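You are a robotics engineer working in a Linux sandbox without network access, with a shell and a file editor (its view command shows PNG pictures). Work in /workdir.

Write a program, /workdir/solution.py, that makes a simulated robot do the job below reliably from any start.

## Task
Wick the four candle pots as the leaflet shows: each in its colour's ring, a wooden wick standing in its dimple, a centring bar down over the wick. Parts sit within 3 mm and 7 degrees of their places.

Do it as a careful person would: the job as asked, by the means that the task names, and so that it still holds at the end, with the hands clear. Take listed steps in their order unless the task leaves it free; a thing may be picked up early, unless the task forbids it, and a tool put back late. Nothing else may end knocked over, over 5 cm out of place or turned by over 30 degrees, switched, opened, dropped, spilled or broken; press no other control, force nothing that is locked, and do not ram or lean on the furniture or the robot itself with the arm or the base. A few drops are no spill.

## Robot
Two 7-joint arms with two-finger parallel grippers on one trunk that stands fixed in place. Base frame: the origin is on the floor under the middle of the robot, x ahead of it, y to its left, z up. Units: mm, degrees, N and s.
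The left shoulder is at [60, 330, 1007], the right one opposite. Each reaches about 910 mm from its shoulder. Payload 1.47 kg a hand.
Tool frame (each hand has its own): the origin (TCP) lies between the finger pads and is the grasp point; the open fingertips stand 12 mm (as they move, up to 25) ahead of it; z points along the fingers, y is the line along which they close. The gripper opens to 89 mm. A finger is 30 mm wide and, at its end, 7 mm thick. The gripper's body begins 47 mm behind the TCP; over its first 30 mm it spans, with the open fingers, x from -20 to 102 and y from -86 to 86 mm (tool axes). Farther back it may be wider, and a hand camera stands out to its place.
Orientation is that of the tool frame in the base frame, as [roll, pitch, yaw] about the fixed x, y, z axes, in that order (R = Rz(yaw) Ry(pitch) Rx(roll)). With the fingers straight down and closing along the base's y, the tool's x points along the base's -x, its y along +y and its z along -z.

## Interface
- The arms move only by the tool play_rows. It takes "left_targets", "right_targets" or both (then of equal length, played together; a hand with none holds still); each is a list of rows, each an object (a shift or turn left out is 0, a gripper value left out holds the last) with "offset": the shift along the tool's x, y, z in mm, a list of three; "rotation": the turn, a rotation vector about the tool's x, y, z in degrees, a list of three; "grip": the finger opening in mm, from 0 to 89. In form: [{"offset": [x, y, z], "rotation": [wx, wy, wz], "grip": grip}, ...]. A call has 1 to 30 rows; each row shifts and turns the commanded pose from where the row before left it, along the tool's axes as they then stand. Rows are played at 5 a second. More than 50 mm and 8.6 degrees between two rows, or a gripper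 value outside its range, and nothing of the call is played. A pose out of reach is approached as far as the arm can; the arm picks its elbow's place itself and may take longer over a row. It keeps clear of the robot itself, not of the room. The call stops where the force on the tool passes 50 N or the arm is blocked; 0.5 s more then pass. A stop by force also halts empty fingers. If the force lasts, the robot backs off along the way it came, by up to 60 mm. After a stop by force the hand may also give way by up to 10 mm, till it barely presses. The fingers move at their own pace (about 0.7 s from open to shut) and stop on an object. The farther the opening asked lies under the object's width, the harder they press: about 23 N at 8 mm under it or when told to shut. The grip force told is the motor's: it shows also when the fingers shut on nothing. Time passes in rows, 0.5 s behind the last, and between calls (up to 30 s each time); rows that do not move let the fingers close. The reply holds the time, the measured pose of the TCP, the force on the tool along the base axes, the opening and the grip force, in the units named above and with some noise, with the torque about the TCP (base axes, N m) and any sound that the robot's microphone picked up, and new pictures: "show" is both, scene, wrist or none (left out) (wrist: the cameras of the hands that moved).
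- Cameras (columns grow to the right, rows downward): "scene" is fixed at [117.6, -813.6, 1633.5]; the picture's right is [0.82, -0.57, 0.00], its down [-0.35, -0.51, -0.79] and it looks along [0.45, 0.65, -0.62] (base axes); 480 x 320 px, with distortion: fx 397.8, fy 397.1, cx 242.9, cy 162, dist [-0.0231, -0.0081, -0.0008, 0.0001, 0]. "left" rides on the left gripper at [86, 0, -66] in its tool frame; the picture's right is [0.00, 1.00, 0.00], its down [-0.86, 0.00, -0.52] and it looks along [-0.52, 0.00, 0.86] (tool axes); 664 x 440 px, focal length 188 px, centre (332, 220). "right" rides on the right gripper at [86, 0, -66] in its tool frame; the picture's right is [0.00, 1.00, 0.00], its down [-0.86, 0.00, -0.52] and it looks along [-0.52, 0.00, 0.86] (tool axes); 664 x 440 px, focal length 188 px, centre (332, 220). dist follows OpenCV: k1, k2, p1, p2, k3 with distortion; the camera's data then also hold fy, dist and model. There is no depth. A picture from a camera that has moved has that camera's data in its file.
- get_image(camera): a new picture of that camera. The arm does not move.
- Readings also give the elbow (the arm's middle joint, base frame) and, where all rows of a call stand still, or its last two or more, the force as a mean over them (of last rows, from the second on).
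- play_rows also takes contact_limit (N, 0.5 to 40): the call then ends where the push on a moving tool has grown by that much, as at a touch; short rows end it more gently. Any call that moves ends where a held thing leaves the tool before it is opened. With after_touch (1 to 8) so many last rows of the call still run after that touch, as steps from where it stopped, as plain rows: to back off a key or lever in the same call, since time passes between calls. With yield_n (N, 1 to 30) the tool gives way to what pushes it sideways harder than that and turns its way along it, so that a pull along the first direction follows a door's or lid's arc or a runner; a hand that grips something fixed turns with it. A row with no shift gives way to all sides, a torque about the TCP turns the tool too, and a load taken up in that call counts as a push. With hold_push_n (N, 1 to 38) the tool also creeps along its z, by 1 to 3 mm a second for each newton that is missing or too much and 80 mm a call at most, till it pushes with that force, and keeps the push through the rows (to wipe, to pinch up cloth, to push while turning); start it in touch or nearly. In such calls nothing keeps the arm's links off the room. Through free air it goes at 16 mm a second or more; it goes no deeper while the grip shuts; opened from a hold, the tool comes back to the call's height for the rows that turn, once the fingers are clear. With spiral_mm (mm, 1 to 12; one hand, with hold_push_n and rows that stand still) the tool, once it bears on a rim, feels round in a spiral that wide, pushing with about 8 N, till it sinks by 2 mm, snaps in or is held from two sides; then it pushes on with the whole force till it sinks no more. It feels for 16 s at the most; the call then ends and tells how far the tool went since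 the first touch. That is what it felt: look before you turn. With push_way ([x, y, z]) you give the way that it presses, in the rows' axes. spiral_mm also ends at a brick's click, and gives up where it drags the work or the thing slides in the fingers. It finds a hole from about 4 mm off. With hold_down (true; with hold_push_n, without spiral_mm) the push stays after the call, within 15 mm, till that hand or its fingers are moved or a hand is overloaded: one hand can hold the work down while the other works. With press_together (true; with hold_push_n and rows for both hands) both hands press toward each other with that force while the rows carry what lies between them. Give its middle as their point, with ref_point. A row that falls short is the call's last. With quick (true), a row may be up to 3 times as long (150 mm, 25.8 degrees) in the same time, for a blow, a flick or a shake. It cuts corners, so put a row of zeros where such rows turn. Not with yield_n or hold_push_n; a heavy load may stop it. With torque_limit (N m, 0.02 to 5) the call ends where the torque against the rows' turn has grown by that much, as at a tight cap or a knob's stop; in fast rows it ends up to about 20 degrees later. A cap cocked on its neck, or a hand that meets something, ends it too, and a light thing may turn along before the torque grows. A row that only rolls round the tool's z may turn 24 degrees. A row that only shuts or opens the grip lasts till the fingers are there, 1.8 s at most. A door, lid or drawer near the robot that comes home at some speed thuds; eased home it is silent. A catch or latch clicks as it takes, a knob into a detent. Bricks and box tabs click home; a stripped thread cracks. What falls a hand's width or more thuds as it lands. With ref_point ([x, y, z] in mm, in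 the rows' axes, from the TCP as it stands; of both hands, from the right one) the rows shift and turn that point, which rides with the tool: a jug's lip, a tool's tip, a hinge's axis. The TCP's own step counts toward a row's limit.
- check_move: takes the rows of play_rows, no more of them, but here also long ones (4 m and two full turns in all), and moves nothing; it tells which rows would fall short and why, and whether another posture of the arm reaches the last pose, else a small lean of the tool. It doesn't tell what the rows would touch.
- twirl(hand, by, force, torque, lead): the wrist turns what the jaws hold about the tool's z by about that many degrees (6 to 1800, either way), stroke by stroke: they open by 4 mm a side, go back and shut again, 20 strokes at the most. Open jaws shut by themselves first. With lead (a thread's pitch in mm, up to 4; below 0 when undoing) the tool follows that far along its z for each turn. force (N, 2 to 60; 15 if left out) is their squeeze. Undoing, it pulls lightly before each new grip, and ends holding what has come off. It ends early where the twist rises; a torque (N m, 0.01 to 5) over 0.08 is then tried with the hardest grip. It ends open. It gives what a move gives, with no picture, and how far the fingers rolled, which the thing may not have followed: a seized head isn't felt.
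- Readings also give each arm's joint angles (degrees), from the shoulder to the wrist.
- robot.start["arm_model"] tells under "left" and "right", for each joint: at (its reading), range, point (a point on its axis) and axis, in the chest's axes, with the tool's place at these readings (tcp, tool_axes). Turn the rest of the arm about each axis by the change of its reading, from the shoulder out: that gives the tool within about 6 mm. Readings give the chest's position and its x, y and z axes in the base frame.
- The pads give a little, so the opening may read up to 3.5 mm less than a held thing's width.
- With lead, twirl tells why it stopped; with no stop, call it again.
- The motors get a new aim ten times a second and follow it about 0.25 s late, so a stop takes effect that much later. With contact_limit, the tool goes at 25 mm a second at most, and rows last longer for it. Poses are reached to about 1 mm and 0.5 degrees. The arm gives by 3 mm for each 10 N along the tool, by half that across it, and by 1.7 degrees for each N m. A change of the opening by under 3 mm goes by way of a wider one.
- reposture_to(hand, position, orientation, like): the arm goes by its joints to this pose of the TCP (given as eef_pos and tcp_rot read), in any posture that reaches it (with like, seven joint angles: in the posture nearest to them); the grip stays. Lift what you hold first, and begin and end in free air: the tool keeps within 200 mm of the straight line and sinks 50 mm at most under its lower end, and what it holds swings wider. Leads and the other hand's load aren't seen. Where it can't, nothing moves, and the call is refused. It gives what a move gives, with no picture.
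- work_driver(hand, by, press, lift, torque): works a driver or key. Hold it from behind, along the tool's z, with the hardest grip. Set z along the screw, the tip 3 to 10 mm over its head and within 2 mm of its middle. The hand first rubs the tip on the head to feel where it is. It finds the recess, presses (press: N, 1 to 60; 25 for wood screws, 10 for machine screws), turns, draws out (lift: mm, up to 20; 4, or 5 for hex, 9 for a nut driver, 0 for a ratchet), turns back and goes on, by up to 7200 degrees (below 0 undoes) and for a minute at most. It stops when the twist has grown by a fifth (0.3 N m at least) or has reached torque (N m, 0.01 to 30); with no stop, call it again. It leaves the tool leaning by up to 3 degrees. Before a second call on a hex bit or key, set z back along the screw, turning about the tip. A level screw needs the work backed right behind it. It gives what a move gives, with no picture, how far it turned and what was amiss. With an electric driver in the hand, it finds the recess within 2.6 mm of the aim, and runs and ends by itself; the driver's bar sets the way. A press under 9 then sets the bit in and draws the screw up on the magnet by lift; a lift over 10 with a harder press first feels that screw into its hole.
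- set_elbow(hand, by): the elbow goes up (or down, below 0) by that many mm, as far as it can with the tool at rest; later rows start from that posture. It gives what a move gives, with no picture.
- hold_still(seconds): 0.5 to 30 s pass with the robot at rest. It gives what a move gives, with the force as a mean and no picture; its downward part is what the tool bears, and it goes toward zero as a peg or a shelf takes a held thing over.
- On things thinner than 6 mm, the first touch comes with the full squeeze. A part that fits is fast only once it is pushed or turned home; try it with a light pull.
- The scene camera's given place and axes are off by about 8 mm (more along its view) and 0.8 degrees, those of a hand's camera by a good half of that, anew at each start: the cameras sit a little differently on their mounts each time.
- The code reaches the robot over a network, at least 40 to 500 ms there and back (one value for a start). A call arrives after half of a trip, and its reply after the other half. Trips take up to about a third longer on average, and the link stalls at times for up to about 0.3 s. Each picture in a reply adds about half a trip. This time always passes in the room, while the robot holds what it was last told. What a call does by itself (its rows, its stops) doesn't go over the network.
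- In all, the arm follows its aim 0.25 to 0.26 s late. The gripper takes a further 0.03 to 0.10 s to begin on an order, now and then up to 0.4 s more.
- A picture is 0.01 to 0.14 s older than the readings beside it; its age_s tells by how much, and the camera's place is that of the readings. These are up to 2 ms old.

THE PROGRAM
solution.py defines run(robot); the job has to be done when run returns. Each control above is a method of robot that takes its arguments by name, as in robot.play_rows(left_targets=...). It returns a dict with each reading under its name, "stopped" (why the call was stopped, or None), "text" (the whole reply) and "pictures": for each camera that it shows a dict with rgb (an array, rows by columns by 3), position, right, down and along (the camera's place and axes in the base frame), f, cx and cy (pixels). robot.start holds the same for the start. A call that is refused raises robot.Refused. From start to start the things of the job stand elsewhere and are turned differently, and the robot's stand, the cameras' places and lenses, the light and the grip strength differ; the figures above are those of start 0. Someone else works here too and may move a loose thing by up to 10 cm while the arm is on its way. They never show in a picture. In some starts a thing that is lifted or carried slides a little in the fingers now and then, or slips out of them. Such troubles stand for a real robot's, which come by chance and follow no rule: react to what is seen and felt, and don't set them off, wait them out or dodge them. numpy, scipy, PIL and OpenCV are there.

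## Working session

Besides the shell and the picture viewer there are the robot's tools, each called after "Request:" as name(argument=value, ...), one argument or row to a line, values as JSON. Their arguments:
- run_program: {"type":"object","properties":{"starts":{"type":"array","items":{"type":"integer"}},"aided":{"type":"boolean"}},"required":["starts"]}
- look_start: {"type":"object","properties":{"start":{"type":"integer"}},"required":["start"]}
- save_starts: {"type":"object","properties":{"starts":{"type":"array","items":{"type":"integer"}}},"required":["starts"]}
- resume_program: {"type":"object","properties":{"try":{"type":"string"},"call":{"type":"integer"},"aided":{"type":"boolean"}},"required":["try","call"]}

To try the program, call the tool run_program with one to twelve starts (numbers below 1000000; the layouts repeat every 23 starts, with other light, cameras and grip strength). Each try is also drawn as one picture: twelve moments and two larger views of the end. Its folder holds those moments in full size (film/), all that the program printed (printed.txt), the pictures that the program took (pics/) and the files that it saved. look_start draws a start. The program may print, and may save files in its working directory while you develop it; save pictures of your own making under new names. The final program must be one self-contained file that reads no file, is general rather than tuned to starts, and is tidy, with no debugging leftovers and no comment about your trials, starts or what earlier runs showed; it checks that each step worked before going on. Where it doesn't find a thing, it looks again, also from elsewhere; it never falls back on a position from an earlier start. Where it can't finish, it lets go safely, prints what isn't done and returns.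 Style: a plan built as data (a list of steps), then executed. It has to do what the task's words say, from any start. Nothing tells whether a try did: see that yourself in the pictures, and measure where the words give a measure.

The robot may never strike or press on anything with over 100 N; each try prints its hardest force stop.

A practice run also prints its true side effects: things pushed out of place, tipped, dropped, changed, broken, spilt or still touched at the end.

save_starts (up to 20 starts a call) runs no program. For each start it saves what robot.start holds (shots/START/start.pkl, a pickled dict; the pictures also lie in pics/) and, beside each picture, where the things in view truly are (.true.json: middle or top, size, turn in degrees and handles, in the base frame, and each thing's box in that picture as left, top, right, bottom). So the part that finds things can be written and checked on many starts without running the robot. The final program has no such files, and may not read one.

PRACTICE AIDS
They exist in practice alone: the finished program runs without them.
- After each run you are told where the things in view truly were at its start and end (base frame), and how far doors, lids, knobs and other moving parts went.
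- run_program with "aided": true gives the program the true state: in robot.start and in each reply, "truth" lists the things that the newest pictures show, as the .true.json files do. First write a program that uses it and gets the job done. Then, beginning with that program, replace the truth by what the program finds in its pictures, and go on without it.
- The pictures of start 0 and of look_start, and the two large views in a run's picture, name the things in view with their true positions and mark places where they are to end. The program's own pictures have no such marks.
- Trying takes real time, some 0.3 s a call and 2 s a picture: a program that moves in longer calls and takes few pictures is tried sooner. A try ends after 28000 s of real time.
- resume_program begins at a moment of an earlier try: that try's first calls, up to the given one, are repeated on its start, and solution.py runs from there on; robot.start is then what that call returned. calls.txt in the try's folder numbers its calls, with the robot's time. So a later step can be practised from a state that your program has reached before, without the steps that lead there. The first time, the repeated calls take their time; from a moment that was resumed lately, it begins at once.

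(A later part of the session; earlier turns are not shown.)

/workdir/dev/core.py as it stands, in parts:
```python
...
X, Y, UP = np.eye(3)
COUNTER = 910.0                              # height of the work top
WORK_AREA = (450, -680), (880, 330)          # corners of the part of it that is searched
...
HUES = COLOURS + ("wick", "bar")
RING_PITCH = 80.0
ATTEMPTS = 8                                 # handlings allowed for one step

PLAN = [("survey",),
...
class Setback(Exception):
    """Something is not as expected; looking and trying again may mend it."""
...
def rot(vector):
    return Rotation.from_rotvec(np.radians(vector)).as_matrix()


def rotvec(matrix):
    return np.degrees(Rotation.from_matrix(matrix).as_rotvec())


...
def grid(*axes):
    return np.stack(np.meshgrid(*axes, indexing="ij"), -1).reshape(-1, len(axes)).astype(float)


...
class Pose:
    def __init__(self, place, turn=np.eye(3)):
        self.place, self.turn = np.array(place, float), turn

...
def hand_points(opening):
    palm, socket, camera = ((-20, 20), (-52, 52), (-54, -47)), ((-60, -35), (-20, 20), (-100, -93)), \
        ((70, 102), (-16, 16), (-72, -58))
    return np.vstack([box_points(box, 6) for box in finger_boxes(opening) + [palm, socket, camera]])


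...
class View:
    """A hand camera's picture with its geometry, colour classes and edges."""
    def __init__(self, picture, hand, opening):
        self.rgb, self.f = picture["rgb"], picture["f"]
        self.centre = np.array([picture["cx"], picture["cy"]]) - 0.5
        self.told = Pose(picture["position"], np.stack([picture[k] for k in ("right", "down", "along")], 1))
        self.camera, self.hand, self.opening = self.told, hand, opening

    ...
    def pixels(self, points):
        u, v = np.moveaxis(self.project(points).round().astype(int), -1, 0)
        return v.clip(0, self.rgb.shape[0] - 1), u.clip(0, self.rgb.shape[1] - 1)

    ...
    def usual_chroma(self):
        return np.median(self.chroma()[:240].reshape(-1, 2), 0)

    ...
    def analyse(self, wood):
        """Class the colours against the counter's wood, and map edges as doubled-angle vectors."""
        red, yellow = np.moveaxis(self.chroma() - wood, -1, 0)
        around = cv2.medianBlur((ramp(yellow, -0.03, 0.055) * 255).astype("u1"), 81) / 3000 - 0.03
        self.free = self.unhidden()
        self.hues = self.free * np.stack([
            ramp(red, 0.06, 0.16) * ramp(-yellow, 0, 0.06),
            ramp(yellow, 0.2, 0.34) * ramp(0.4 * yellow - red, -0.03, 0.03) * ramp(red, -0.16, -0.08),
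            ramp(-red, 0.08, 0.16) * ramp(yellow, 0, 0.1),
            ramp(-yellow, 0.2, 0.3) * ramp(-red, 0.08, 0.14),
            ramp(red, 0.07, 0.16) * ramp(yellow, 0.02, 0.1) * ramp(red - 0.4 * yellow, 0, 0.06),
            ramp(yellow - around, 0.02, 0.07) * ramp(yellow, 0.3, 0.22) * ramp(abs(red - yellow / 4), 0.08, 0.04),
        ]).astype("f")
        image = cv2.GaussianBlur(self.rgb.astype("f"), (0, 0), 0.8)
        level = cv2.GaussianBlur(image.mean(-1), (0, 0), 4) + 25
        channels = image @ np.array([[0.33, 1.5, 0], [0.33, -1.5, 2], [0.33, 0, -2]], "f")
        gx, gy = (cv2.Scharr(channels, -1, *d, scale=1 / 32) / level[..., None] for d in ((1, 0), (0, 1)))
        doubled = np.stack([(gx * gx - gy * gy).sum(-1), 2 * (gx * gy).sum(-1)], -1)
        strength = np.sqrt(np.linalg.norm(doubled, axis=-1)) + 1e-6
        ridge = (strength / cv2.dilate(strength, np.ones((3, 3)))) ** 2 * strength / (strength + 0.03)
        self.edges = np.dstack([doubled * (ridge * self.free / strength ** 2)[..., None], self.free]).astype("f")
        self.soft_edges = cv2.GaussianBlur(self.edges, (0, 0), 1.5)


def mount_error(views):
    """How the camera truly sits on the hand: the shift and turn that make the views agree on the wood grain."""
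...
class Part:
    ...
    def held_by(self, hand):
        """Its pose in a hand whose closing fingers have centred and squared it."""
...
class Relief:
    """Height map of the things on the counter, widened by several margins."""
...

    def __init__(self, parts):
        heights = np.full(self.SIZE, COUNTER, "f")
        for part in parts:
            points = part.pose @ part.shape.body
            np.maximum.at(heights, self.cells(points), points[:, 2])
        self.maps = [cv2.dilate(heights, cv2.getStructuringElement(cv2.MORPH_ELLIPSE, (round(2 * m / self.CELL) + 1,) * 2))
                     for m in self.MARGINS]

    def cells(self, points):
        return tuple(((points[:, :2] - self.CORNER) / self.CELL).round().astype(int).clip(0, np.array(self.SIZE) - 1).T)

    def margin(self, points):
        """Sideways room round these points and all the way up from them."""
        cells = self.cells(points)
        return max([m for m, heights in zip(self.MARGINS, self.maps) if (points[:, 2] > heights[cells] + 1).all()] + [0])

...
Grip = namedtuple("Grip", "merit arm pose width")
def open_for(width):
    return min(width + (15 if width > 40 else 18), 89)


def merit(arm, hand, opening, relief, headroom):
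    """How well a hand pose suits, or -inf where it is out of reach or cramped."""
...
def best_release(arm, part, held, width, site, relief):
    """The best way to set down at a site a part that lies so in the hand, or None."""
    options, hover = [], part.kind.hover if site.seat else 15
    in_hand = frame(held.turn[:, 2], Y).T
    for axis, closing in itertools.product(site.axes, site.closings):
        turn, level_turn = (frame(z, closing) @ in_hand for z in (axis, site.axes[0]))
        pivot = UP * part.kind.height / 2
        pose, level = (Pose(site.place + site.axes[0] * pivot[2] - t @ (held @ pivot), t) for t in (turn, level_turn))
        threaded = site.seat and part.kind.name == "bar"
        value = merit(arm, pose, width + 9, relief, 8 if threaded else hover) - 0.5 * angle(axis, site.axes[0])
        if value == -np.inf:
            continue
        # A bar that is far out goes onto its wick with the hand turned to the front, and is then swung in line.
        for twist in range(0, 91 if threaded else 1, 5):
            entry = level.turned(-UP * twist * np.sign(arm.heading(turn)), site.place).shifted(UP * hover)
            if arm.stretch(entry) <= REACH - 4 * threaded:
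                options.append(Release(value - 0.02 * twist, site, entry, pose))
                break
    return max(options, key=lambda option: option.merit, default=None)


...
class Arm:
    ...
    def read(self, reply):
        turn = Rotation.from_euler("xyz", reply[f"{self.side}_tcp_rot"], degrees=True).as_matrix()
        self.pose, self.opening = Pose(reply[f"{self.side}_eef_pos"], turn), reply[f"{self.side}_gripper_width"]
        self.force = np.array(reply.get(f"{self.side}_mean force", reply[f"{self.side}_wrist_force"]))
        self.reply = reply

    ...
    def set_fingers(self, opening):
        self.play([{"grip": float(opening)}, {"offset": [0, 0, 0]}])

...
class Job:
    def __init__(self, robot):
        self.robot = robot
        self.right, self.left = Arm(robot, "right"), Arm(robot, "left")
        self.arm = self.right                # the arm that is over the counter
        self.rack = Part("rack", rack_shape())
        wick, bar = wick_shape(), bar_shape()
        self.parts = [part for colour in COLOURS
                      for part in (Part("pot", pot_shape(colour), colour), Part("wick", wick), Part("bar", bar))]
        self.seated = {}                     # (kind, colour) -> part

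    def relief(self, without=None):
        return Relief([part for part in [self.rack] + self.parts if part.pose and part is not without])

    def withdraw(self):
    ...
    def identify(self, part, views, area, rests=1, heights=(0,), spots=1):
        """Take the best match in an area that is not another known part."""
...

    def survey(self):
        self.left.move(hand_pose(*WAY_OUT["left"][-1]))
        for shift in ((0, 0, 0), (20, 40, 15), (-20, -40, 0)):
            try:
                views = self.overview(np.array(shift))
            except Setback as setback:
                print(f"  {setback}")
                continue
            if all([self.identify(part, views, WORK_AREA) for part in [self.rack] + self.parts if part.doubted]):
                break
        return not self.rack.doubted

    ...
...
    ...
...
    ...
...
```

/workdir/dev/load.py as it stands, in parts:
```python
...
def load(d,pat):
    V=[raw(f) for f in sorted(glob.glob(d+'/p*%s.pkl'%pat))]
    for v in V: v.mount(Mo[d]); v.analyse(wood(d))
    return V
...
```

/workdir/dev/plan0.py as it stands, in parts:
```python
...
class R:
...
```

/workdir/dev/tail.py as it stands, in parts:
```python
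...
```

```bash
    # Choosing how to handle a part.

    def seat_site(self, part, colour):
        ring = self.rack.pose @ ring_place(colour)
        under = ring if part.kind.name == "pot" else self.seated["pot", colour].top
        place = np.array([*under[:2], COUNTER + part.kind.seat])
        if part.kind.name != "bar":
            return Site(place, [UP], ring_points(1, 0, 36), colour)
        along, across = self.rack.pose.turn[:, 0], self.rack.pose.turn[:, 1]
        axes = [rot(along * roll) @ UP for roll in (0, -2, 2, -4, 4, -6, 6, -8, 8)]
        return Site(place, axes, [across, -across], colour)

    def spare_sites(self, part, turn):
        """Bare places near the robot for a part to rest with this turn, the nearest first."""
        relief, sites = self.relief(part), []
        closings = ring_points(1, 0, 24) if turn[2, 2] > 0.9 else [Y, -Y]
        for x, y in sorted(grid(range(550, 660, 25), range(-480, 90, 25)), key=lambda xy: level_distance(xy, part.middle[:2])):
            room = np.vstack([ring_points(r, COUNTER + 2, 24) for r in (0, 14, 28, 42)]) + [x, y, 0]
            if relief.margin(room) >= 15:
                sites.append(Site(part.shape.resting(turn, x, y).place, [turn[:, 2]], closings, None))
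        return sites[:3] + sites[3::5]

    def choose(self, part, colour, refused):
        """A grip and a site: the seat if it can be reached directly, else a rest that leads towards it."""
        around, without = self.relief(), self.relief(part)
        grips = {arm: sorted((Grip(merit(arm, pose, open_for(width), around, 50)
                                   - 0.1 * abs(np.degrees(np.arcsin(pose.turn[2, 0])) - part.kind.lean)
                                   - 3 * (width > 70) - 4 * sum(np.abs(pose.turn - other).max() < 0.15 for other in refused),
                                   arm, pose, width) for pose, width in part.grips()), key=lambda grip: -grip.merit)
                 for arm in (self.right, self.left)}
        stages = [[self.seat_site(part, colour)] * int(part.pose.tilt < 45)]
        stages += [self.spare_sites(part, turn) for turn, _ in part.kind.rests[:2]]
        for sites, arm in itertools.product(stages, grips):
            for site in sites:
                options, tried = [], set()
                for grip in (grip for grip in grips[arm] if grip.merit > -np.inf):
                    held = part.held_by(grip.pose)
                    kind_of_hold = (grip.width, *held.turn[:, 2].round(2))
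                    if kind_of_hold not in tried and not (site.seat and grip.width > 70):
                        tried.add(kind_of_hold)
                        release = best_release(arm, part, held, grip.width, site, without)
                        options += [(grip.merit + release.merit, grip)] if release else []
                if options:
                    return max(options, key=lambda option: option[0])[1], site
        raise Setback(f"there is no way to take the {part.name} as it lies")

    # Handling.

    def confirm(self, part, view, reach=10):
        """Measure a resting part anew in a view; tell how far that is from where it was believed to be."""
        spin = 8 if part.kind.name in ("bar", "rack") or part.pose.tilt > 45 else 0
        fit = part.shape.fit(part.pose, [view], (reach, reach, 0), (0, 0, spin), stiffness=0.02)
        if fit.edge < part.kind.edge:
            part.doubted = True
            raise Setback(f"the {part.name} is not where it was")
        moved = np.linalg.norm(fit.pose @ part.shape.skin - part.pose @ part.shape.skin, axis=1).max()
        self.update(part, fit.pose)
        return moved

    def pick(self, part, grip):
        arm, relative = grip.arm, part.pose.inverse() @ grip.pose
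        self.use(arm)
        arm.travel(grip.pose.shifted(UP * 45 - 10 * unit(arm.heading(grip.pose.turn))), grip=open_for(grip.width))
        if all(self.confirm(part, arm.look()) > 2.5 for _ in range(3)):
            raise Setback(f"the {part.name} does not keep still")
        hand = part.pose @ relative
        arm.move(hand.shifted(UP * 32))
        arm.aim(hand.shifted(UP * 32))
        if arm.move(hand, guard=4) and arm.pose.place[2] > hand.place[2] + 2:
            part.doubted = True
            raise Setback(f"the hand met something on the way to the {part.name}")
        believed = part.pose
        if self.confirm(part, arm.look()) > 4:
            raise Setback(f"the {part.name} has shifted")
        part.pose, part.doubted = believed, True
        arm.set_fingers(max(grip.width - 9, 0))
        if abs(arm.opening - grip.width) > 4:
            raise Setback(f"the fingers did not close on the {part.name}")
        arm.part, arm.held, arm.width = part, part.held_by(arm.pose), grip.width
        arm.move(arm.pose.shifted(UP * 20), pace=10)

    def check_hold(self, view):
        """Measure how the part lies in the fingers; tell whether it has slid."""
        arm = self.arm
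        shape, pose, axes = arm.part.shape, arm.pose @ arm.held, frame(UP, arm.pose.turn[:, 1])
        pad = arm.held.inverse() @ (UP * 18)
        kept = shape.fit(pose, [view], (1.2, 0, 0), axes=axes, stiffness=0.01)
        slid = shape.fit(pose, [view], (14, 0.5, 14), (0, 25, 0), axes, pad, 0.03)
        has_slid = slid.score > kept.score + 0.06
        arm.held = arm.pose.inverse() @ (slid if has_slid else kept).pose
        return has_slid

    def carry(self, hand):
        """Take the held part to a hand pose, just high enough to pass over what is on the way."""
        arm = self.arm
        relief, start = self.relief(arm.part), arm.pose.at_height(hand.place[2])
        points = np.vstack([hand_points(arm.width), arm.held @ arm.part.shape.body[::23]])
        lift = max(relief.lift(pose @ points) for pose in arm.path(start, hand, 12))
        arm.travel(hand, max(hand.place[2] + max(lift + 8, 0), min(arm.pose.place[2], hand.place[2] + 60)))

    def sight_seat(self, colour, view):
        """Measure anew what the held part is to sit on."""
        kind = self.arm.part.kind.name
        believed = self.rack.pose
        try:
            if self.confirm(self.rack, view) > 4:
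                raise Setback("the rack has shifted")
            self.update(self.rack, believed)
        except Setback as setback:
            print(f"  {setback}")
            self.find(self.rack)
            return False
        if kind == "wick":
            self.confirm(self.seated["pot", colour], view, 3)
        return True

    def lower(self, release):
        """Bring the held part down from over its site until it bears; tell whether it got all the way."""
        arm, part, site = self.arm, self.arm.part, release.site
        entry, hand = release.entry, release.pose
        if site.seat and part.kind.name == "bar":
            entry = entry.shifted((self.seated["wick", site.seat].top - site.place) * [1, 1, 0])
        arm.move(entry)
        arm.aim(entry)
        above = hand.place[2] + (9 if part.kind.name == "bar" else 11)
        if arm.move(entry.at_height(above), guard=3) or arm.move(hand.at_height(above), guard=4):
            return False
        arm.aim(hand.at_height(above))
        for _ in range(4):
            arm.move(arm.pose.at_height(hand.place[2] - 5), guard=3)
            if arm.pose.place[2] < hand.place[2] + 1.5:
                break
            arm.read(self.robot.hold_still(seconds=0.5))
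            sideways = arm.force * [1, 1, 0]
            arm.move(arm.pose.shifted(UP + sideways * 0.8 / max(np.linalg.norm(sideways), 1)))
        return arm.pose.place[2] < hand.place[2] + part.kind.slack

    def set_down(self, site):
        """Carry the held part to a site and let go of it there; tell whether that could be done."""
        arm, part = self.arm, self.arm.part

        def plan():
            now = self.seat_site(part, site.seat) if site.seat else site
            return best_release(arm, part, arm.held, arm.width, now, self.relief(part))

        touches = 0
        for _ in range(6):
            release = plan()
            if not release or touches == 3:
                break
            self.carry(release.entry)
            view = arm.look()
            if self.check_hold(view):
                print(f"  the {part.name} slid in the fingers")
                continue
            if site.seat and not self.sight_seat(site.seat, view) or not (release := plan()):
                continue
            if self.lower(release):
                self.let_go()
                arm.move(arm.within_reach(arm.pose.shifted(UP * 12)))
                arm.move(arm.within_reach(release.entry.at_height(max(release.entry.place[2], arm.pose.place[2] + 18))))
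                return True
            print(f"  the {part.name} touched too early")
            touches += 1
            arm.move(release.entry.at_height(arm.pose.place[2] + 2))
            arm.move(release.entry)
        return False

    def let_go(self):
        arm = self.arm
        arm.part.pose, arm.part, arm.held = arm.pose @ arm.held, None, None
        arm.set_fingers(min(arm.width + 9, 89))

    def put_aside(self):
        """Rest the held part on a bare place."""
        part = self.arm.part
        part.pose = self.arm.pose @ self.arm.held
        for turn, _ in part.kind.rests:
            if any(self.set_down(site) for site in self.spare_sites(part, turn)):
                return
        raise Setback(f"there is no place to put the {part.name} down")

    def misfit(self, part, colour, views):
        """Measure a part at its seat: what is wrong with it, or None."""
        site, name = self.seat_site(part, colour), part.kind.name
        seat = Pose(site.place, self.rack.pose.turn)
        shift, spin = {"pot": ((6, 6, 8), (12, 12, 0)), "wick": ((3, 3, 3), (14, 14, 0)), "bar": ((6, 6, 8), (12, 12, 14))}[name]
        fit = part.shape.fit(seat, views, shift, spin, seat.turn, np.zeros(3), 0.02)
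        if fit.edge < part.kind.edge:
            return "is not seen at its place"
        self.update(part, fit.pose)
        off = part.top - seat @ (UP * part.kind.height)
        turned = angle(fit.pose.turn[:, 0], seat.turn[:, 0]) if name == "bar" else 0
        if np.hypot(*off[:2]) > (4 if name == "wick" else 2.7) or off[2] > 2.7 or max(fit.pose.tilt, turned) > 5.5:
            return f"is off by {off.round(1)} mm, tilted by {fit.pose.tilt:.0f} and turned by {turned:.0f} degrees"
        return None

    def seat(self, kind, colour):
        """Bring a part to its seat and see that it sits there."""
        below = {"wick": "pot", "bar": "wick"}.get(kind)
        if below and (below, colour) not in self.seated:
            return False
        ring = self.rack.pose @ ring_place(colour)
        part = min((part for part in self.parts if part.kind.name == kind and part.colour in (None, colour)
                    and part not in self.seated.values()),
                   key=lambda part: level_distance(part.middle, ring) if part.pose else np.inf)
        refused = []
        for _ in range(ATTEMPTS):
            try:
                for lost in (thing for thing in (self.rack, part) if thing.doubted):
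                    self.find(lost)
                grip, site = self.choose(part, colour, refused)
                refused.append(grip.pose.turn)
                self.pick(part, grip)
                if not self.set_down(site):
                    self.put_aside()
                elif site.seat:
                    views = [self.arm.look()] + self.views_round(site.place, [(-55, 30)])
                    trouble = self.misfit(part, colour, views)
                    if not trouble:
                        self.seated[kind, colour] = part
                        return True
                    print(f"  the {part.name} {trouble}")
            except (Setback, self.robot.Refused) as setback:
                print(f"  {setback}")
                self.recover()
        return False

    def recover(self):
        """Get the hand empty and clear after a setback."""
        arm = self.arm
        try:
            if arm.part and arm.opening < arm.width - 4.5:
                arm.part.pose, arm.part = arm.pose @ arm.held, None
            elif arm.part:
                self.put_aside()
            elif arm.opening < 80:
                arm.set_fingers(arm.opening + 9)
            arm.move(arm.within_reach(arm.pose.at_height(max(arm.pose.place[2], TRAVEL_HEIGHT))))
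        except (Setback, self.robot.Refused) as setback:
            print(f"  {setback}")

    def inspect(self):
        """Look the rack over once more."""
        good = True
        for colour in COLOURS:
            views = self.views_round(self.rack.pose @ ring_place(colour), [(-55, -25), (-55, 25)])
            for kind in ("pot", "wick", "bar"):
                part = self.seated.get((kind, colour))
                trouble = self.misfit(part, colour, views) if part else "is missing"
                if trouble:
                    print(f"  at the {colour} ring the {kind} {trouble}")
                    good = False
        return good


def run(robot):
    job, undone = Job(robot), []
    for action, *arguments in PLAN:
        step = " ".join([action, *arguments])
        try:
            done = getattr(job, action)(*arguments)
        except (Setback, robot.Refused) as setback:
            print(f"  {setback}")
            job.recover()
            done = False
        print(f"{step}: {'done' if done else 'NOT done'}")
        if not done:
            undone.append(step)
            if job.rack.pose is None:
                break
    job.withdraw()
    print("Not done: " + ", ".join(undone) if undone else "All four pots are wicked.")
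E
cat > dev/tail.py <<'E'


# ======================= debug tail (never in the final file)
import pickle as _pk, traceback as _tb
np.set_printoptions(suppress=True, precision=1, linewidth=200)
_log = open("log.txt", "w"); _D = {"n": 0, "calls": 0, "T": []}
def _L(*a): print(*a, file=_log, flush=True)
_print = print
def print(*a, **k):
    if "file" in k: return _print(*a, **k)
    _print(*a, file=_log, flush=True)
    if not str(a[0]).endswith(": done"): _print("[%d]" % _D["calls"], *a)
_read = Arm.read
def _r(self, reply):
    _read(self, reply); _D["calls"] += reply is not self.robot.start
    if reply.get("truth"): _D["T"] = reply["truth"]
    extra = [l for l in reply.get("text", "").split("\n") if l and not l.startswith(("left_", "right_", "time", "chest", "stopped", "pictures", "right joints", "left joints", "truth"))]
    s = ""
    if self.part and reply.get("truth"):
        ts = [t for t in reply["truth"] if self.part.kind.name in t["name"] and "tilt" in t]
        if ts:
            c = self.pose @ self.held @ (UP * self.part.kind.height / 2)
            t = min(ts, key=lambda t: np.linalg.norm(t["centre"] - c)); s = "heldErr %s tilt %s" % (t["centre"] - c, t["tilt"])
    _L("   #%d %s t%.1f" % (_D["calls"], self.side[0], reply["time"]), self.pose.place, "h%.0f l%.0f w%.1f" % (self.heading(self.pose.turn), np.degrees(np.arcsin(self.pose.turn[2, 0])), self.opening), "F", self.force, "st%.0f" % self.stretch(self.pose), (reply.get("stopped") or "")[:90], s, extra or "", reply["left_elbow"] if self.side == "left" else "")
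    if any("lean" in e or "sound" in e for e in extra): _print("[%d]" % _D["calls"], extra)
Arm.read = _r
_look = Arm.look
def _lk(self):
    v = _look(self)
    _pk.dump(dict(pic={k: x for k, x in self.reply["pictures"][self.side].items()}, place=self.pose.place, turn=self.pose.turn, opening=self.opening, mount=self.mount, wood=self.wood, truth=self.reply.get("truth"), call=_D["calls"], side=self.side,
                  held=(self.part.name, self.held.place, self.held.turn) if self.part else None), open("v%04d.pkl" % _D["calls"], "wb"))
    return v
Arm.look = _lk
_fit = Shape.fit
def _f(self, pose, views, shift, spin=(0, 0, 0), *a, **k):
    r = _fit(self, pose, views, shift, spin, *a, **k)
    who = _tb.extract_stack(limit=2)[0].name
    if who != "search": _L("     fit", who, HUES[self.hue[0]] if len(set(self.hue)) == 1 else "rack", len(views), r.pose.place, "d", r.pose @ self.middle - pose @ self.middle, rotvec(r.pose.turn @ pose.turn.T), "e%.2f c%.2f" % (r.edge, r.colour))
    return r
Shape.fit = _f
_choose = Job.choose
def _c(self, part, colour, refused):
    g, s = _choose(self, part, colour, refused)
    _L("  choose", part.name, part.pose.place, "tilt %.0f" % part.pose.tilt, g.arm.side, "h%.0f l%.0f w%d m%.1f" % (g.arm.heading(g.pose.turn), np.degrees(np.arcsin(g.pose.turn[2, 0])), g.width, g.merit), "->", s.place, s.seat)
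    if not s.seat: _print("[%d]" % _D["calls"], "relay", part.name, g.arm.side, "tilt %.0f" % part.pose.tilt)
    return g, s
Job.choose = _c
_update = Job.update
def _u(self, part, pose):
    if part.doubted: _L("     found", part.name, pose.place, "tilt %.0f" % pose.tilt)
    _update(self, part, pose)
Job.update = _u
E
cat > mk.sh <<'E'
#!/bin/bash
cd /workdir; if [ "$1" = final ]; then cp dev/core.py solution.py; else cat dev/core.py dev/tail.py $2 > solution.py; fi; python -m py_compile solution.py
E
chmod +x mk.sh; cat > dev/plan0.py <<'E'
import sys; sys.path.insert(0,'/workdir/dev')
import pickle, time, json
from core import *
from reach import layout
np.set_printoptions(suppress=True,precision=0)
class R:
    Refused=KeyError
    def __init__(s,n): s.start=pickle.load(open(f'/workdir/shots/{n}/start.pkl','rb'))
def world(n):
    j=Job(R(n)); T=layout(n)
    for t in T:
        nm=t['name']
        k='rack' if 'rack' in nm else 'wick' if nm=='wooden wick' else 'bar' if 'bar' in nm else nm.split()[0]+' pot' if 'candle pot' in nm else None
        if not k: continue
        p=[p for p in [j.rack]+j.parts if p.name==k and p.pose is None]
        if not p: continue
        pl=np.array([*t['centre'][:2],910.])+(5*unit(t['yaw']+90) if k=='rack' else 0); p[0].pose=Pose(pl,rot(UP*t['yaw'])); p[0].doubted=False
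    return j,T
lean=lambda P: np.degrees(np.arcsin(P.turn[2,0]))
if __name__=='__main__':
  for n in map(int,sys.argv[1:]):
    j,T=world(n); out=''; t0=time.time()
    for _,kind,colour in PLAN[1:-1]:
        ring=j.rack.pose@ring_place(colour)
        c=[p for p in j.parts if p.kind.name==kind and p.colour in(None,colour) and p not in j.seated.values() and p.pose]
        if not c: out+=' ?'; j.seated[kind,colour]=Part(kind,wick_shape()); continue
        part=min(c,key=lambda p:level_distance(p.middle,ring))
        for i in range(3):
            try: g,s=j.choose(part,colour,[])
            except Setback: out+=' NONE%s'%part.pose.place[:2]; break
            held=part.held_by(g.pose); r=best_release(g.arm,part,held,g.width,s,j.relief(part))
            if kind=='bar' or not s.seat or g.merit<5: out+=' %s%s%s(h%.0f l%.0f m%.0f>h%.0f/%.0f r%.0f m%.0f)'%(kind[0],'' if g.arm is j.right else 'L','' if s.seat else 'RELAY%d'%g.width,g.arm.heading(g.pose.turn),lean(g.pose),g.merit,g.arm.heading(r.pose.turn),g.arm.heading(r.entry.turn),(r.pose@held).tilt,r.merit)
            part.pose=r.pose@held
            if s.seat: part.pose=Pose(s.place,j.rack.pose.turn); break
        j.seated[kind,colour]=part
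    print(n,out,round(time.time()-t0))
E
cd dev && python plan0.py $(seq 0 22)
```

```text
0  p(h10 l25 m4>h10/10 r0 m8) p(h10 l25 m4>h40/40 r0 m7) p(h10 l25 m4>h40/40 r0 m7) b(h32 l25 m4>h104/104 r0 m0) b(h1 l35 m6>h104/104 r0 m2) b(h-3 l20 m7>h104/99 r0 m-0) b(h-3 l30 m4>h-76/-76 r0 m0) 11
1  p(h70 l45 m5>h10/10 r0 m8) p(h10 l25 m4>h20/20 r0 m7) p(h10 l25 m4>h20/20 r0 m7) b(h-5 l35 m3>h79/79 r0 m0) b(h-14 l25 m4>h79/79 r0 m0) b(h-1 l25 m4>h79/79 r0 m0) b(h23 l25 m4>h79/79 r0 m0) 10
2  p(h10 l25 m4>h10/10 r0 m8) p(h10 l25 m4>h20/20 r0 m7) p(h60 l5 m5>h30/30 r0 m7) p(h10 l25 m4>h30/30 r0 m7) b(h-17 l30 m4>h93/93 r0 m2) b(h34 l45 m5>h93/93 r0 m0) b(h-9 l45 m2>h93/93 r0 m0) b(h-12 l30 m4>h-87/-87 r0 m2) 11
3  p(h10 l25 m4>h10/10 r0 m8) p(h10 l25 m4>h30/30 r0 m7) p(h-50 l45 m5>h20/20 r0 m7) b(h0 l30 m6>h95/90 r0 m-0) b(h15 l35 m3>h95/95 r0 m2) b(h22 l25 m4>h95/95 r0 m0) b(h-7 l40 m5>h95/90 r0 m-0) 10
4  p(h10 l25 m4>h10/10 r0 m8) p(h-70 l45 m4>h20/20 r0 m7) p(h10 l25 m4>h30/30 r0 m7) p(h110 l10 m4>h30/30 r0 m7) b(h-18 l35 m3>h95/95 r0 m2) bL(h-32 l35 m3>h-85/-85 r0 m0) b(h9 l25 m4>h95/95 r0 m0) b(h-8 l35 m3>h95/95 r0 m2) 6
5  p(h10 l25 m4>h10/10 r0 m8) p(h10 l25 m4>h30/30 r0 m7) p(h10 l25 m4>h40/40 r0 m7) p(h10 l25 m4>h40/40 r0 m7) b(h-10 l30 m4>h102/97 r0 m-1) b(h-21 l40 m6>h102/97 r0 m-1) b(h16 l25 m4>h-78/-63 r2 m-3) b(h-6 l25 m4>h-78/-68 r0 m-2) 6
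6  p(h10 l25 m4>h10/10 r0 m8) p(h80 l45 m4>h30/30 r0 m7) b(h26 l30 m4>h104/104 r0 m1) b(h-14 l30 m4>h104/99 r0 m1) b(h0 l30 m7>h104/94 r2 m-1) b(h-3 l30 m4>h-76/-71 r0 m1) 7
7  p(h70 l45 m5>h10/10 r0 m8) p(h10 l25 m4>h-10/-10 r0 m7) p(h10 l25 m4>h-10/-10 r0 m7) p(h10 l25 m4>h-10/-10 r0 m7) b(h10 l25 m4>h-63/-53 r2 m-2) b(h6 l30 m4>h-63/-58 r0 m1) b(h20 l40 m3>h-63/-63 r0 m2) b(h24 l45 m2>h-63/-63 r0 m0) 9
8  p(h10 l25 m4>h10/10 r0 m8) p(h10 l25 m4>h20/20 r0 m7) p(h10 l25 m4>h30/30 r0 m7) b(h7 l25 m4>h90/90 r0 m0) b(h-1 l25 m7>h90/90 r0 m0) b(h9 l25 m4>h90/90 r0 m0) b(h0 l40 m6>h90/90 r0 m0) 11
9  p(h10 l25 m4>h30/30 r0 m7) p(h10 l25 m4>h30/30 r0 m7) p(h-70 l45 m4>h20/20 r0 m7) b(h1 l50 m-1>h94/94 r0 m2) b(h-2 l35 m6>h94/94 r0 m0) b(h-22 l25 m4>h94/94 r0 m0) b(h26 l25 m4>h94/94 r0 m0) 11
10  p(h10 l25 m4>h20/20 r0 m7) p(h10 l25 m4>h10/10 r0 m8) p(h10 l25 m4>h10/10 r0 m8) b(h-10 l35 m3>h74/74 r0 m2) b(h8 l30 m4>h74/74 r0 m2) b(h-15 l25 m4>h74/74 r0 m1) b(h-21 l55 m1>h74/74 r0 m2) 10
11  p(h10 l25 m4>h10/10 r0 m8) p(h10 l25 m4>h40/40 r0 m7) p(h-70 l45 m4>h20/20 r0 m7) p(h-70 l45 m4>h20/20 r0 m7) b(h-24 l50 m1>h96/96 r0 m2) b(h-4 l25 m4>h96/96 r0 m0) b(h27 l25 m4>h96/96 r0 m0) b(h1 l35 m6>h96/96 r0 m0) 10Traceback (most recent call last):
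  File "/workdir/dev/plan0.py", line 29, in <module>
    try: g,s=j.choose(part,colour,[])
             ~~~~~~~~^^^^^^^^^^^^^^^^
  File "/workdir/dev/core.py", line 773, in choose
    release = best_release(arm, part, held, grip.width, site, without)
  File "/workdir/dev/core.py", line 533, in best_release
    if arm.stretch(entry) <= REACH - 4 * threaded:
                                     ~~^~~~~~~~~~
TypeError: unsupported operand type(s) for *: 'int' and 'NoneType'
```

```bash
cd /workdir/dev && python - <<'E'
s=open('core.py').read()
def rep(a,b,n=1):
    global s
    assert s.count(a)>=1,a
    s=s.replace(a,b)
rep('threaded = site.seat and part.kind.name == "bar"','threaded = bool(site.seat) and part.kind.name == "bar"')
rep("merit(arm, pose, width + 9, relief","merit(arm, pose, width + LET_GO, relief")
rep("min(arm.width + 9, 89)","arm.width + LET_GO")
rep("arm.set_fingers(arm.opening + 9)","arm.set_fingers(arm.opening + LET_GO)")
rep("RING_PITCH = 80.0\n","RING_PITCH = 80.0\nLET_GO = 8                                   # the fingers open by this much to let go\n")
rep('''    def relief(self, without=None):
        return Relief([part for part in [self.rack] + self.parts if part.pose and part is not without])
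''','''    def relief(self, *without):
        return Relief([part for part in [self.rack] + self.parts if part.pose and part not in without])

    def relief_at(self, site, part):
        """What the hand must keep off at a site; with a bar, the fingertips dip into the pot."""
        return self.relief(part, part.kind.name == "bar" and self.seated.get(("pot", site.seat)))
''')
a=s.index("    def choose(self"); b=s.index("    # Handling.")
s=s[:a]+'''    def ranked_grips(self, arm, part, refused):
        """The grips that this arm can use, the best first; those already tried rank lower."""
        everything, others, grips = self.relief(), self.relief(part), []
        for pose, width in part.grips():
            value = merit(arm, pose, open_for(width), others, 50)
            if value > -np.inf and everything.margin(pose @ hand_points(open_for(width))):
                lean = np.degrees(np.arcsin(pose.turn[2, 0]))
                tried = sum(abs(pose.turn - turn).max() < 0.15 for turn in refused)
                grips.append(Grip(value - 0.12 * abs(lean - part.kind.lean) - 3 * (width > 70) - tried, arm, pose, width))
        return sorted(grips, key=lambda grip: -grip.merit)

    def choose(self, part, colour, refused):
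        """A grip and a site: the seat if one move can reach it, else a rest that leads towards it."""
        grips = {arm: self.ranked_grips(arm, part, refused) for arm in (self.right, self.left)}
        seat = [self.seat_site(part, colour)] if part.pose.tilt < 45 else []
        upright, lying = (self.spare_sites(part, turn) for turn, _ in part.kind.rests[:2])
        for sites, arm in ((seat, self.right), *itertools.product((upright, lying), grips)):
            for site in sites:
                options, holds, relief = [], set(), self.relief_at(site, part)
                for grip in grips[arm]:
                    held = part.held_by(grip.pose)
                    hold = (grip.width, *held.turn[:, 2].round(2))
                    if hold not in holds and not (site.seat and grip.width > 70):
                        holds.add(hold)
                        release = best_release(arm, part, held, grip.width, site, relief)
                        options += [(grip.merit + release.merit, grip)] if release else []
                if options:
                    return max(options, key=lambda option: option[0])[1], site
        raise Setback(f"there is no way to take the {part.name} as it lies")

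'''+s[b:]
rep("arm.width, now, self.relief(part))","arm.width, now, self.relief_at(now, part))")
open('core.py','w').write(s)
s=open('plan0.py').read()
rep("s,j.relief(part))","s,j.relief_at(s,part))")
rep("            if kind=='bar' or not","""            for P in (g.pose,r.pose,r.entry):
                pts=P@hand_points(open_for(g.width))
                for t in CL:
                    d=abs((pts-t['centre'])@rot(UP*t.get('yaw',0)))-np.array(t['size'])/2
                    dd=np.linalg.norm(np.maximum(d,0),axis=1).min()
                    if dd<25: out+=' !%s %.0f'%(t['name'][:8],dd)
            if kind=='bar' or not""")
rep("if __name__=='__main__':","""CL=[t for t in pickle.load(open('/workdir/runs/008_start2/p065_final.pkl','rb'))['truth'] if not any(k in t['name'] for k in('pot','wooden wick','bar','rack'))]
if __name__=='__main__':
  print([(t['name'],t['centre'],t['size']) for t in CL])""")
rep("""' %s%s%s(h%.0f l%.0f m%.0f>h%.0f/%.0f r%.0f m%.0f)'""","""' %s%s%s(%.0f/%.0f m%.0f>%.0f/%.0f r%.0f m%.0f)'""")
rep("if kind=='bar' or not s.seat or g.merit<5","if not s.seat or g.merit<4 or r.merit<3")
open('plan0.py','w').write(s)
E
wc core.py; (python plan0.py $(seq 0 11) > a.txt & python plan0.py $(seq 12 22) | tail -n +2 > b.txt; wait; cat a.txt b.txt)
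```

```text
 1016  5980 49866 core.pyTraceback (most recent call last):
  File "/workdir/dev/plan0.py", line 22, in <module>
    print([(t['name'],t['centre'],t['size']) for t in CL])
                                  ~^^^^^^^^
KeyError: 'size'
Traceback (most recent call last):
  File "/workdir/dev/plan0.py", line 22, in <module>
    print([(t['name'],t['centre'],t['size']) for t in CL])
                                  ~^^^^^^^^
KeyError: 'size'
```

```bash
cd /workdir/dev && python -c "
import pickle
print([t for t in pickle.load(open('/workdir/runs/008_start2/p065_final.pkl','rb'))['truth'] if not any(k in t['name'] for k in('pot','wooden wick','bar','rack'))])" | cut -c1-1200; sed -i "s/\['truth'\] if not any/['truth'] if 'size' in t and 'foot_top_z' in t and not any/" plan0.py; (python plan0.py $(seq 0 11) > a.txt & python plan0.py $(seq 12 22) | tail -n +2 > b.txt; wait; cat a.txt b.txt)
```

```text
[{'name': 'decoration mould', 'centre': [843.0, -524.0, 921.0], 'size': [130.0, 80.0, 22.0], 'yaw': -78.0, 'tilt': 0, 'foot_top_z': [910.0, 932.0]}, {'name': 'candle wick', 'centre': [887.0, -215.0, 973.0], 'size': [14.0, 14.0, 118.0], 'yaw': 30.0, 'tilt': 0, 'foot_top_z': [914.0, 1032.0]}, {'name': 'candle wick', 'centre': [903.0, -230.0, 973.0], 'size': [14.0, 14.0, 118.0], 'yaw': -90.0, 'tilt': 0, 'foot_top_z': [914.0, 1032.0]}, {'name': 'candle wick', 'centre': [902.0, -198.0, 973.0], 'size': [14.0, 14.0, 118.0], 'yaw': -10.0, 'tilt': 0, 'foot_top_z': [914.0, 1032.0]}, {'name': 'candle wick', 'centre': [919.0, -214.0, 973.0], 'size': [14.0, 14.0, 118.0], 'yaw': -50.0, 'tilt': 0, 'foot_top_z': [914.0, 1032.0]}, {'name': 'wick tin', 'centre': [903.0, -214.0, 940.0], 'size': [78.0, 76.0, 60.0], 'yaw': -90.0, 'tilt': 0, 'foot_top_z': [910.0, 970.0]}, {'name': 'soy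 wax slab', 'centre': [803.0, 256.0, 964.0], 'size': [240.0, 130.0, 36.0], 'yaw': -93.0, 'tilt': 0, 'foot_top_z': [946.0, 982.0]}, {'name': 'soy wax slab', 'centre': [803.0, 256.0, 928.0], 'size': [240.0, 130.0, 36.0], 'yaw': -82.0, 'tilt': 0, 'foot_top_z': [910.0, 946.0]}, {'name': 'top wax counter drawer', 'centre': [731
[('decoration mould', [843.0, -524.0, 921.0], [130.0, 80.0, 22.0]), ('candle wick', [887.0, -215.0, 973.0], [14.0, 14.0, 118.0]), ('candle wick', [903.0, -230.0, 973.0], [14.0, 14.0, 118.0]), ('candle wick', [902.0, -198.0, 973.0], [14.0, 14.0, 118.0]), ('candle wick', [919.0, -214.0, 973.0], [14.0, 14.0, 118.0]), ('wick tin', [903.0, -214.0, 940.0], [78.0, 76.0, 60.0]), ('soy wax slab', [803.0, 256.0, 964.0], [240.0, 130.0, 36.0]), ('soy wax slab', [803.0, 256.0, 928.0], [240.0, 130.0, 36.0]), ('kitchen roll', [1013.0, -714.0, 1025.0], [112.0, 112.0, 230.0])]
0  12
1  !soy wax  22 13
2  13
3  !soy wax  15 !soy wax  25 13
4  bRELAY74(58/40 m2>15/15 r0 m7) 13
5  10
6  13
7  10
8  12
9  b(1/50 m-2>94/94 r0 m6) 11
10  !soy wax  17 b(-21/50 m3>74/74 r0 m7) 10
11  !soy wax  16 9
12  !soy wax  6 !soy wax  23 !soy wax  2 bRELAY74(71/35 m2>0/0 r0 m7) 13
13  13
14  11
15  12
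16  !soy wax  0 !soy wax  7 11
17  !soy wax  0 !soy wax  25 b(-29/55 m2>76/76 r0 m7) 12
18  13
19  !soy wax  23 12
20  12
21  13
22  10
```

```bash
cd /workdir/dev && python - <<'E'
s=open('core.py').read()
def rep(a,b,n=1):
    global s
    assert s.count(a)>=1,a
    s=s.replace(a,b)
rep('''        image = cv2.GaussianBlur(self.rgb.astype("f"), (0, 0), 0.8)
''','''        self.bare = cv2.blur(self.free * (abs(red - yellow / 4) < 0.05) * (abs(yellow - 0.06) < 0.09), (5, 5)) > 0.8
        image = cv2.GaussianBlur(self.rgb.astype("f"), (0, 0), 0.8)
''')
rep('''    def __init__(self, parts):
        heights = np.full(self.SIZE, COUNTER, "f")
        for part in parts:
            points = part.pose @ part.shape.body
''','''    def __init__(self, bodies):
        heights = np.full(self.SIZE, COUNTER, "f")
        for points in bodies:
''')
rep('''        return Relief([part for part in [self.rack] + self.parts if part.pose and part not in without])
''','''        things = [part for part in [self.rack] + self.parts if part.pose and part not in without]
        return Relief([part.pose @ part.shape.body for part in things] + [self.clutter])
''')
rep('''        self.seated = {} ''','''        self.clutter = np.zeros((0, 3))      # points on top of the things that are no part of the job
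        self.seated = {} ''')
rep('''    def survey(self):
''','''    def map_clutter(self, views):
        """Take as clutter, 75 mm high, every patch past which no view sees wood and that no part explains."""
        xs, ys = np.arange(600, 900, Relief.CELL), np.arange(-680, 380, Relief.CELL)
        spots, relief = grid(xs, ys, [COUNTER + 36]), self.relief()
        seen, bare = (np.any([getattr(view, name)[view.pixels(spots)] for view in views], 0) for name in ("free", "bare"))
        covered = (seen & ~bare & (relief.maps[-1][relief.cells(spots)] == COUNTER)).reshape(len(xs), -1)
        covered = cv2.morphologyEx(covered.astype("u1"), cv2.MORPH_OPEN, np.ones((17, 17)))
        self.clutter = spots[covered.ravel() > 0] + UP * 39

    def survey(self):
''')
rep('''            if all([self.identify(part, views, WORK_AREA) for part in [self.rack] + self.parts if part.doubted]):
                break
''','''            complete = all([self.identify(part, views, WORK_AREA) for part in [self.rack] + self.parts if part.doubted])
            self.map_clutter(views)
            if complete:
                break
''')
rep("spots, relief = grid(xs, ys, [COUNTER + 36]), self.relief()","self.clutter = self.clutter[:0]\n        spots, relief = grid(xs, ys, [COUNTER + 36]), self.relief()")
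open('core.py','w').write(s)
E
cat > t8.py <<'E'
from plan0 import *
import glob
Mo=pickle.load(open('/workdir/dev/mounts.pkl','rb')); ims=[]
for d in Mo:
    n=int(d.split('start')[1]); j=Job(R(n)); V=[]
    for f in sorted(glob.glob(d+'/p*survey.pkl')):
        p=pickle.load(open(f,'rb')); r=p['reading']; V.append(View(p,Pose(r['right_eef_pos'],Rotation.from_euler('xyz',r['right_tcp_rot'],degrees=True).as_matrix()),r['right_gripper_width']))
    t0=time.time(); m=mount_error(V); w=np.median([v.usual_chroma() for v in V],0)
    for v in V: v.analyse(w)
    ok=[j.identify(q,V,WORK_AREA) for q in [j.rack]+j.parts]; j.map_clutter(V); print(n,all(ok),j.rack.pose.place,rotvec(j.rack.pose.turn),time.time()-t0)
    rl=j.relief(); im=cv2.cvtColor(((rl.maps[0]-910)*2.5).astype('u1'),cv2.COLOR_GRAY2BGR)
    for t in p['truth']:
        if 'slab' in t['name'] or 'tin' in t['name'] or 'mould' in t['name']:
            c=Pose(t['centre'],rot(UP*t['yaw']))@(np.array([[1,1,0],[1,-1,0],[-1,-1,0],[-1,1,0]])*t['size']/2); cv2.polylines(im,[np.array(rl.cells(c)).T[:,::-1].astype('i').copy()],True,(0,0,255))
    ims.append(im[400:70:-1,820:60:-1].copy())
ims.append(ims[0]*0); cv2.imwrite('/workdir/m.png',np.vstack([np.hstack(ims[i:i+2]) for i in range(0,8,2)]))
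E
python t8.py
```

```text
0 True [ 685. -143.  910.] [  0.   0. -76.] 43.389578342437744
12 True [ 704. -163.  910.] [  0.   0. -76.] 48.157328605651855
15 True [ 721. -147.  910.] [  0.   0. -85.] 47.46523332595825
2 True [ 676. -162.  910.] [  0.   0. -87.] 50.058897256851196
21 False [ 705. -159.  910.] [  -0.   -0. -111.] 52.0991587638855
5 True [ 714. -151.  910.] [  0.   0. -78.] 50.97312521934509
7 True [ 725. -152.  910.] [  0.   0. -63.] 54.74773049354553
```

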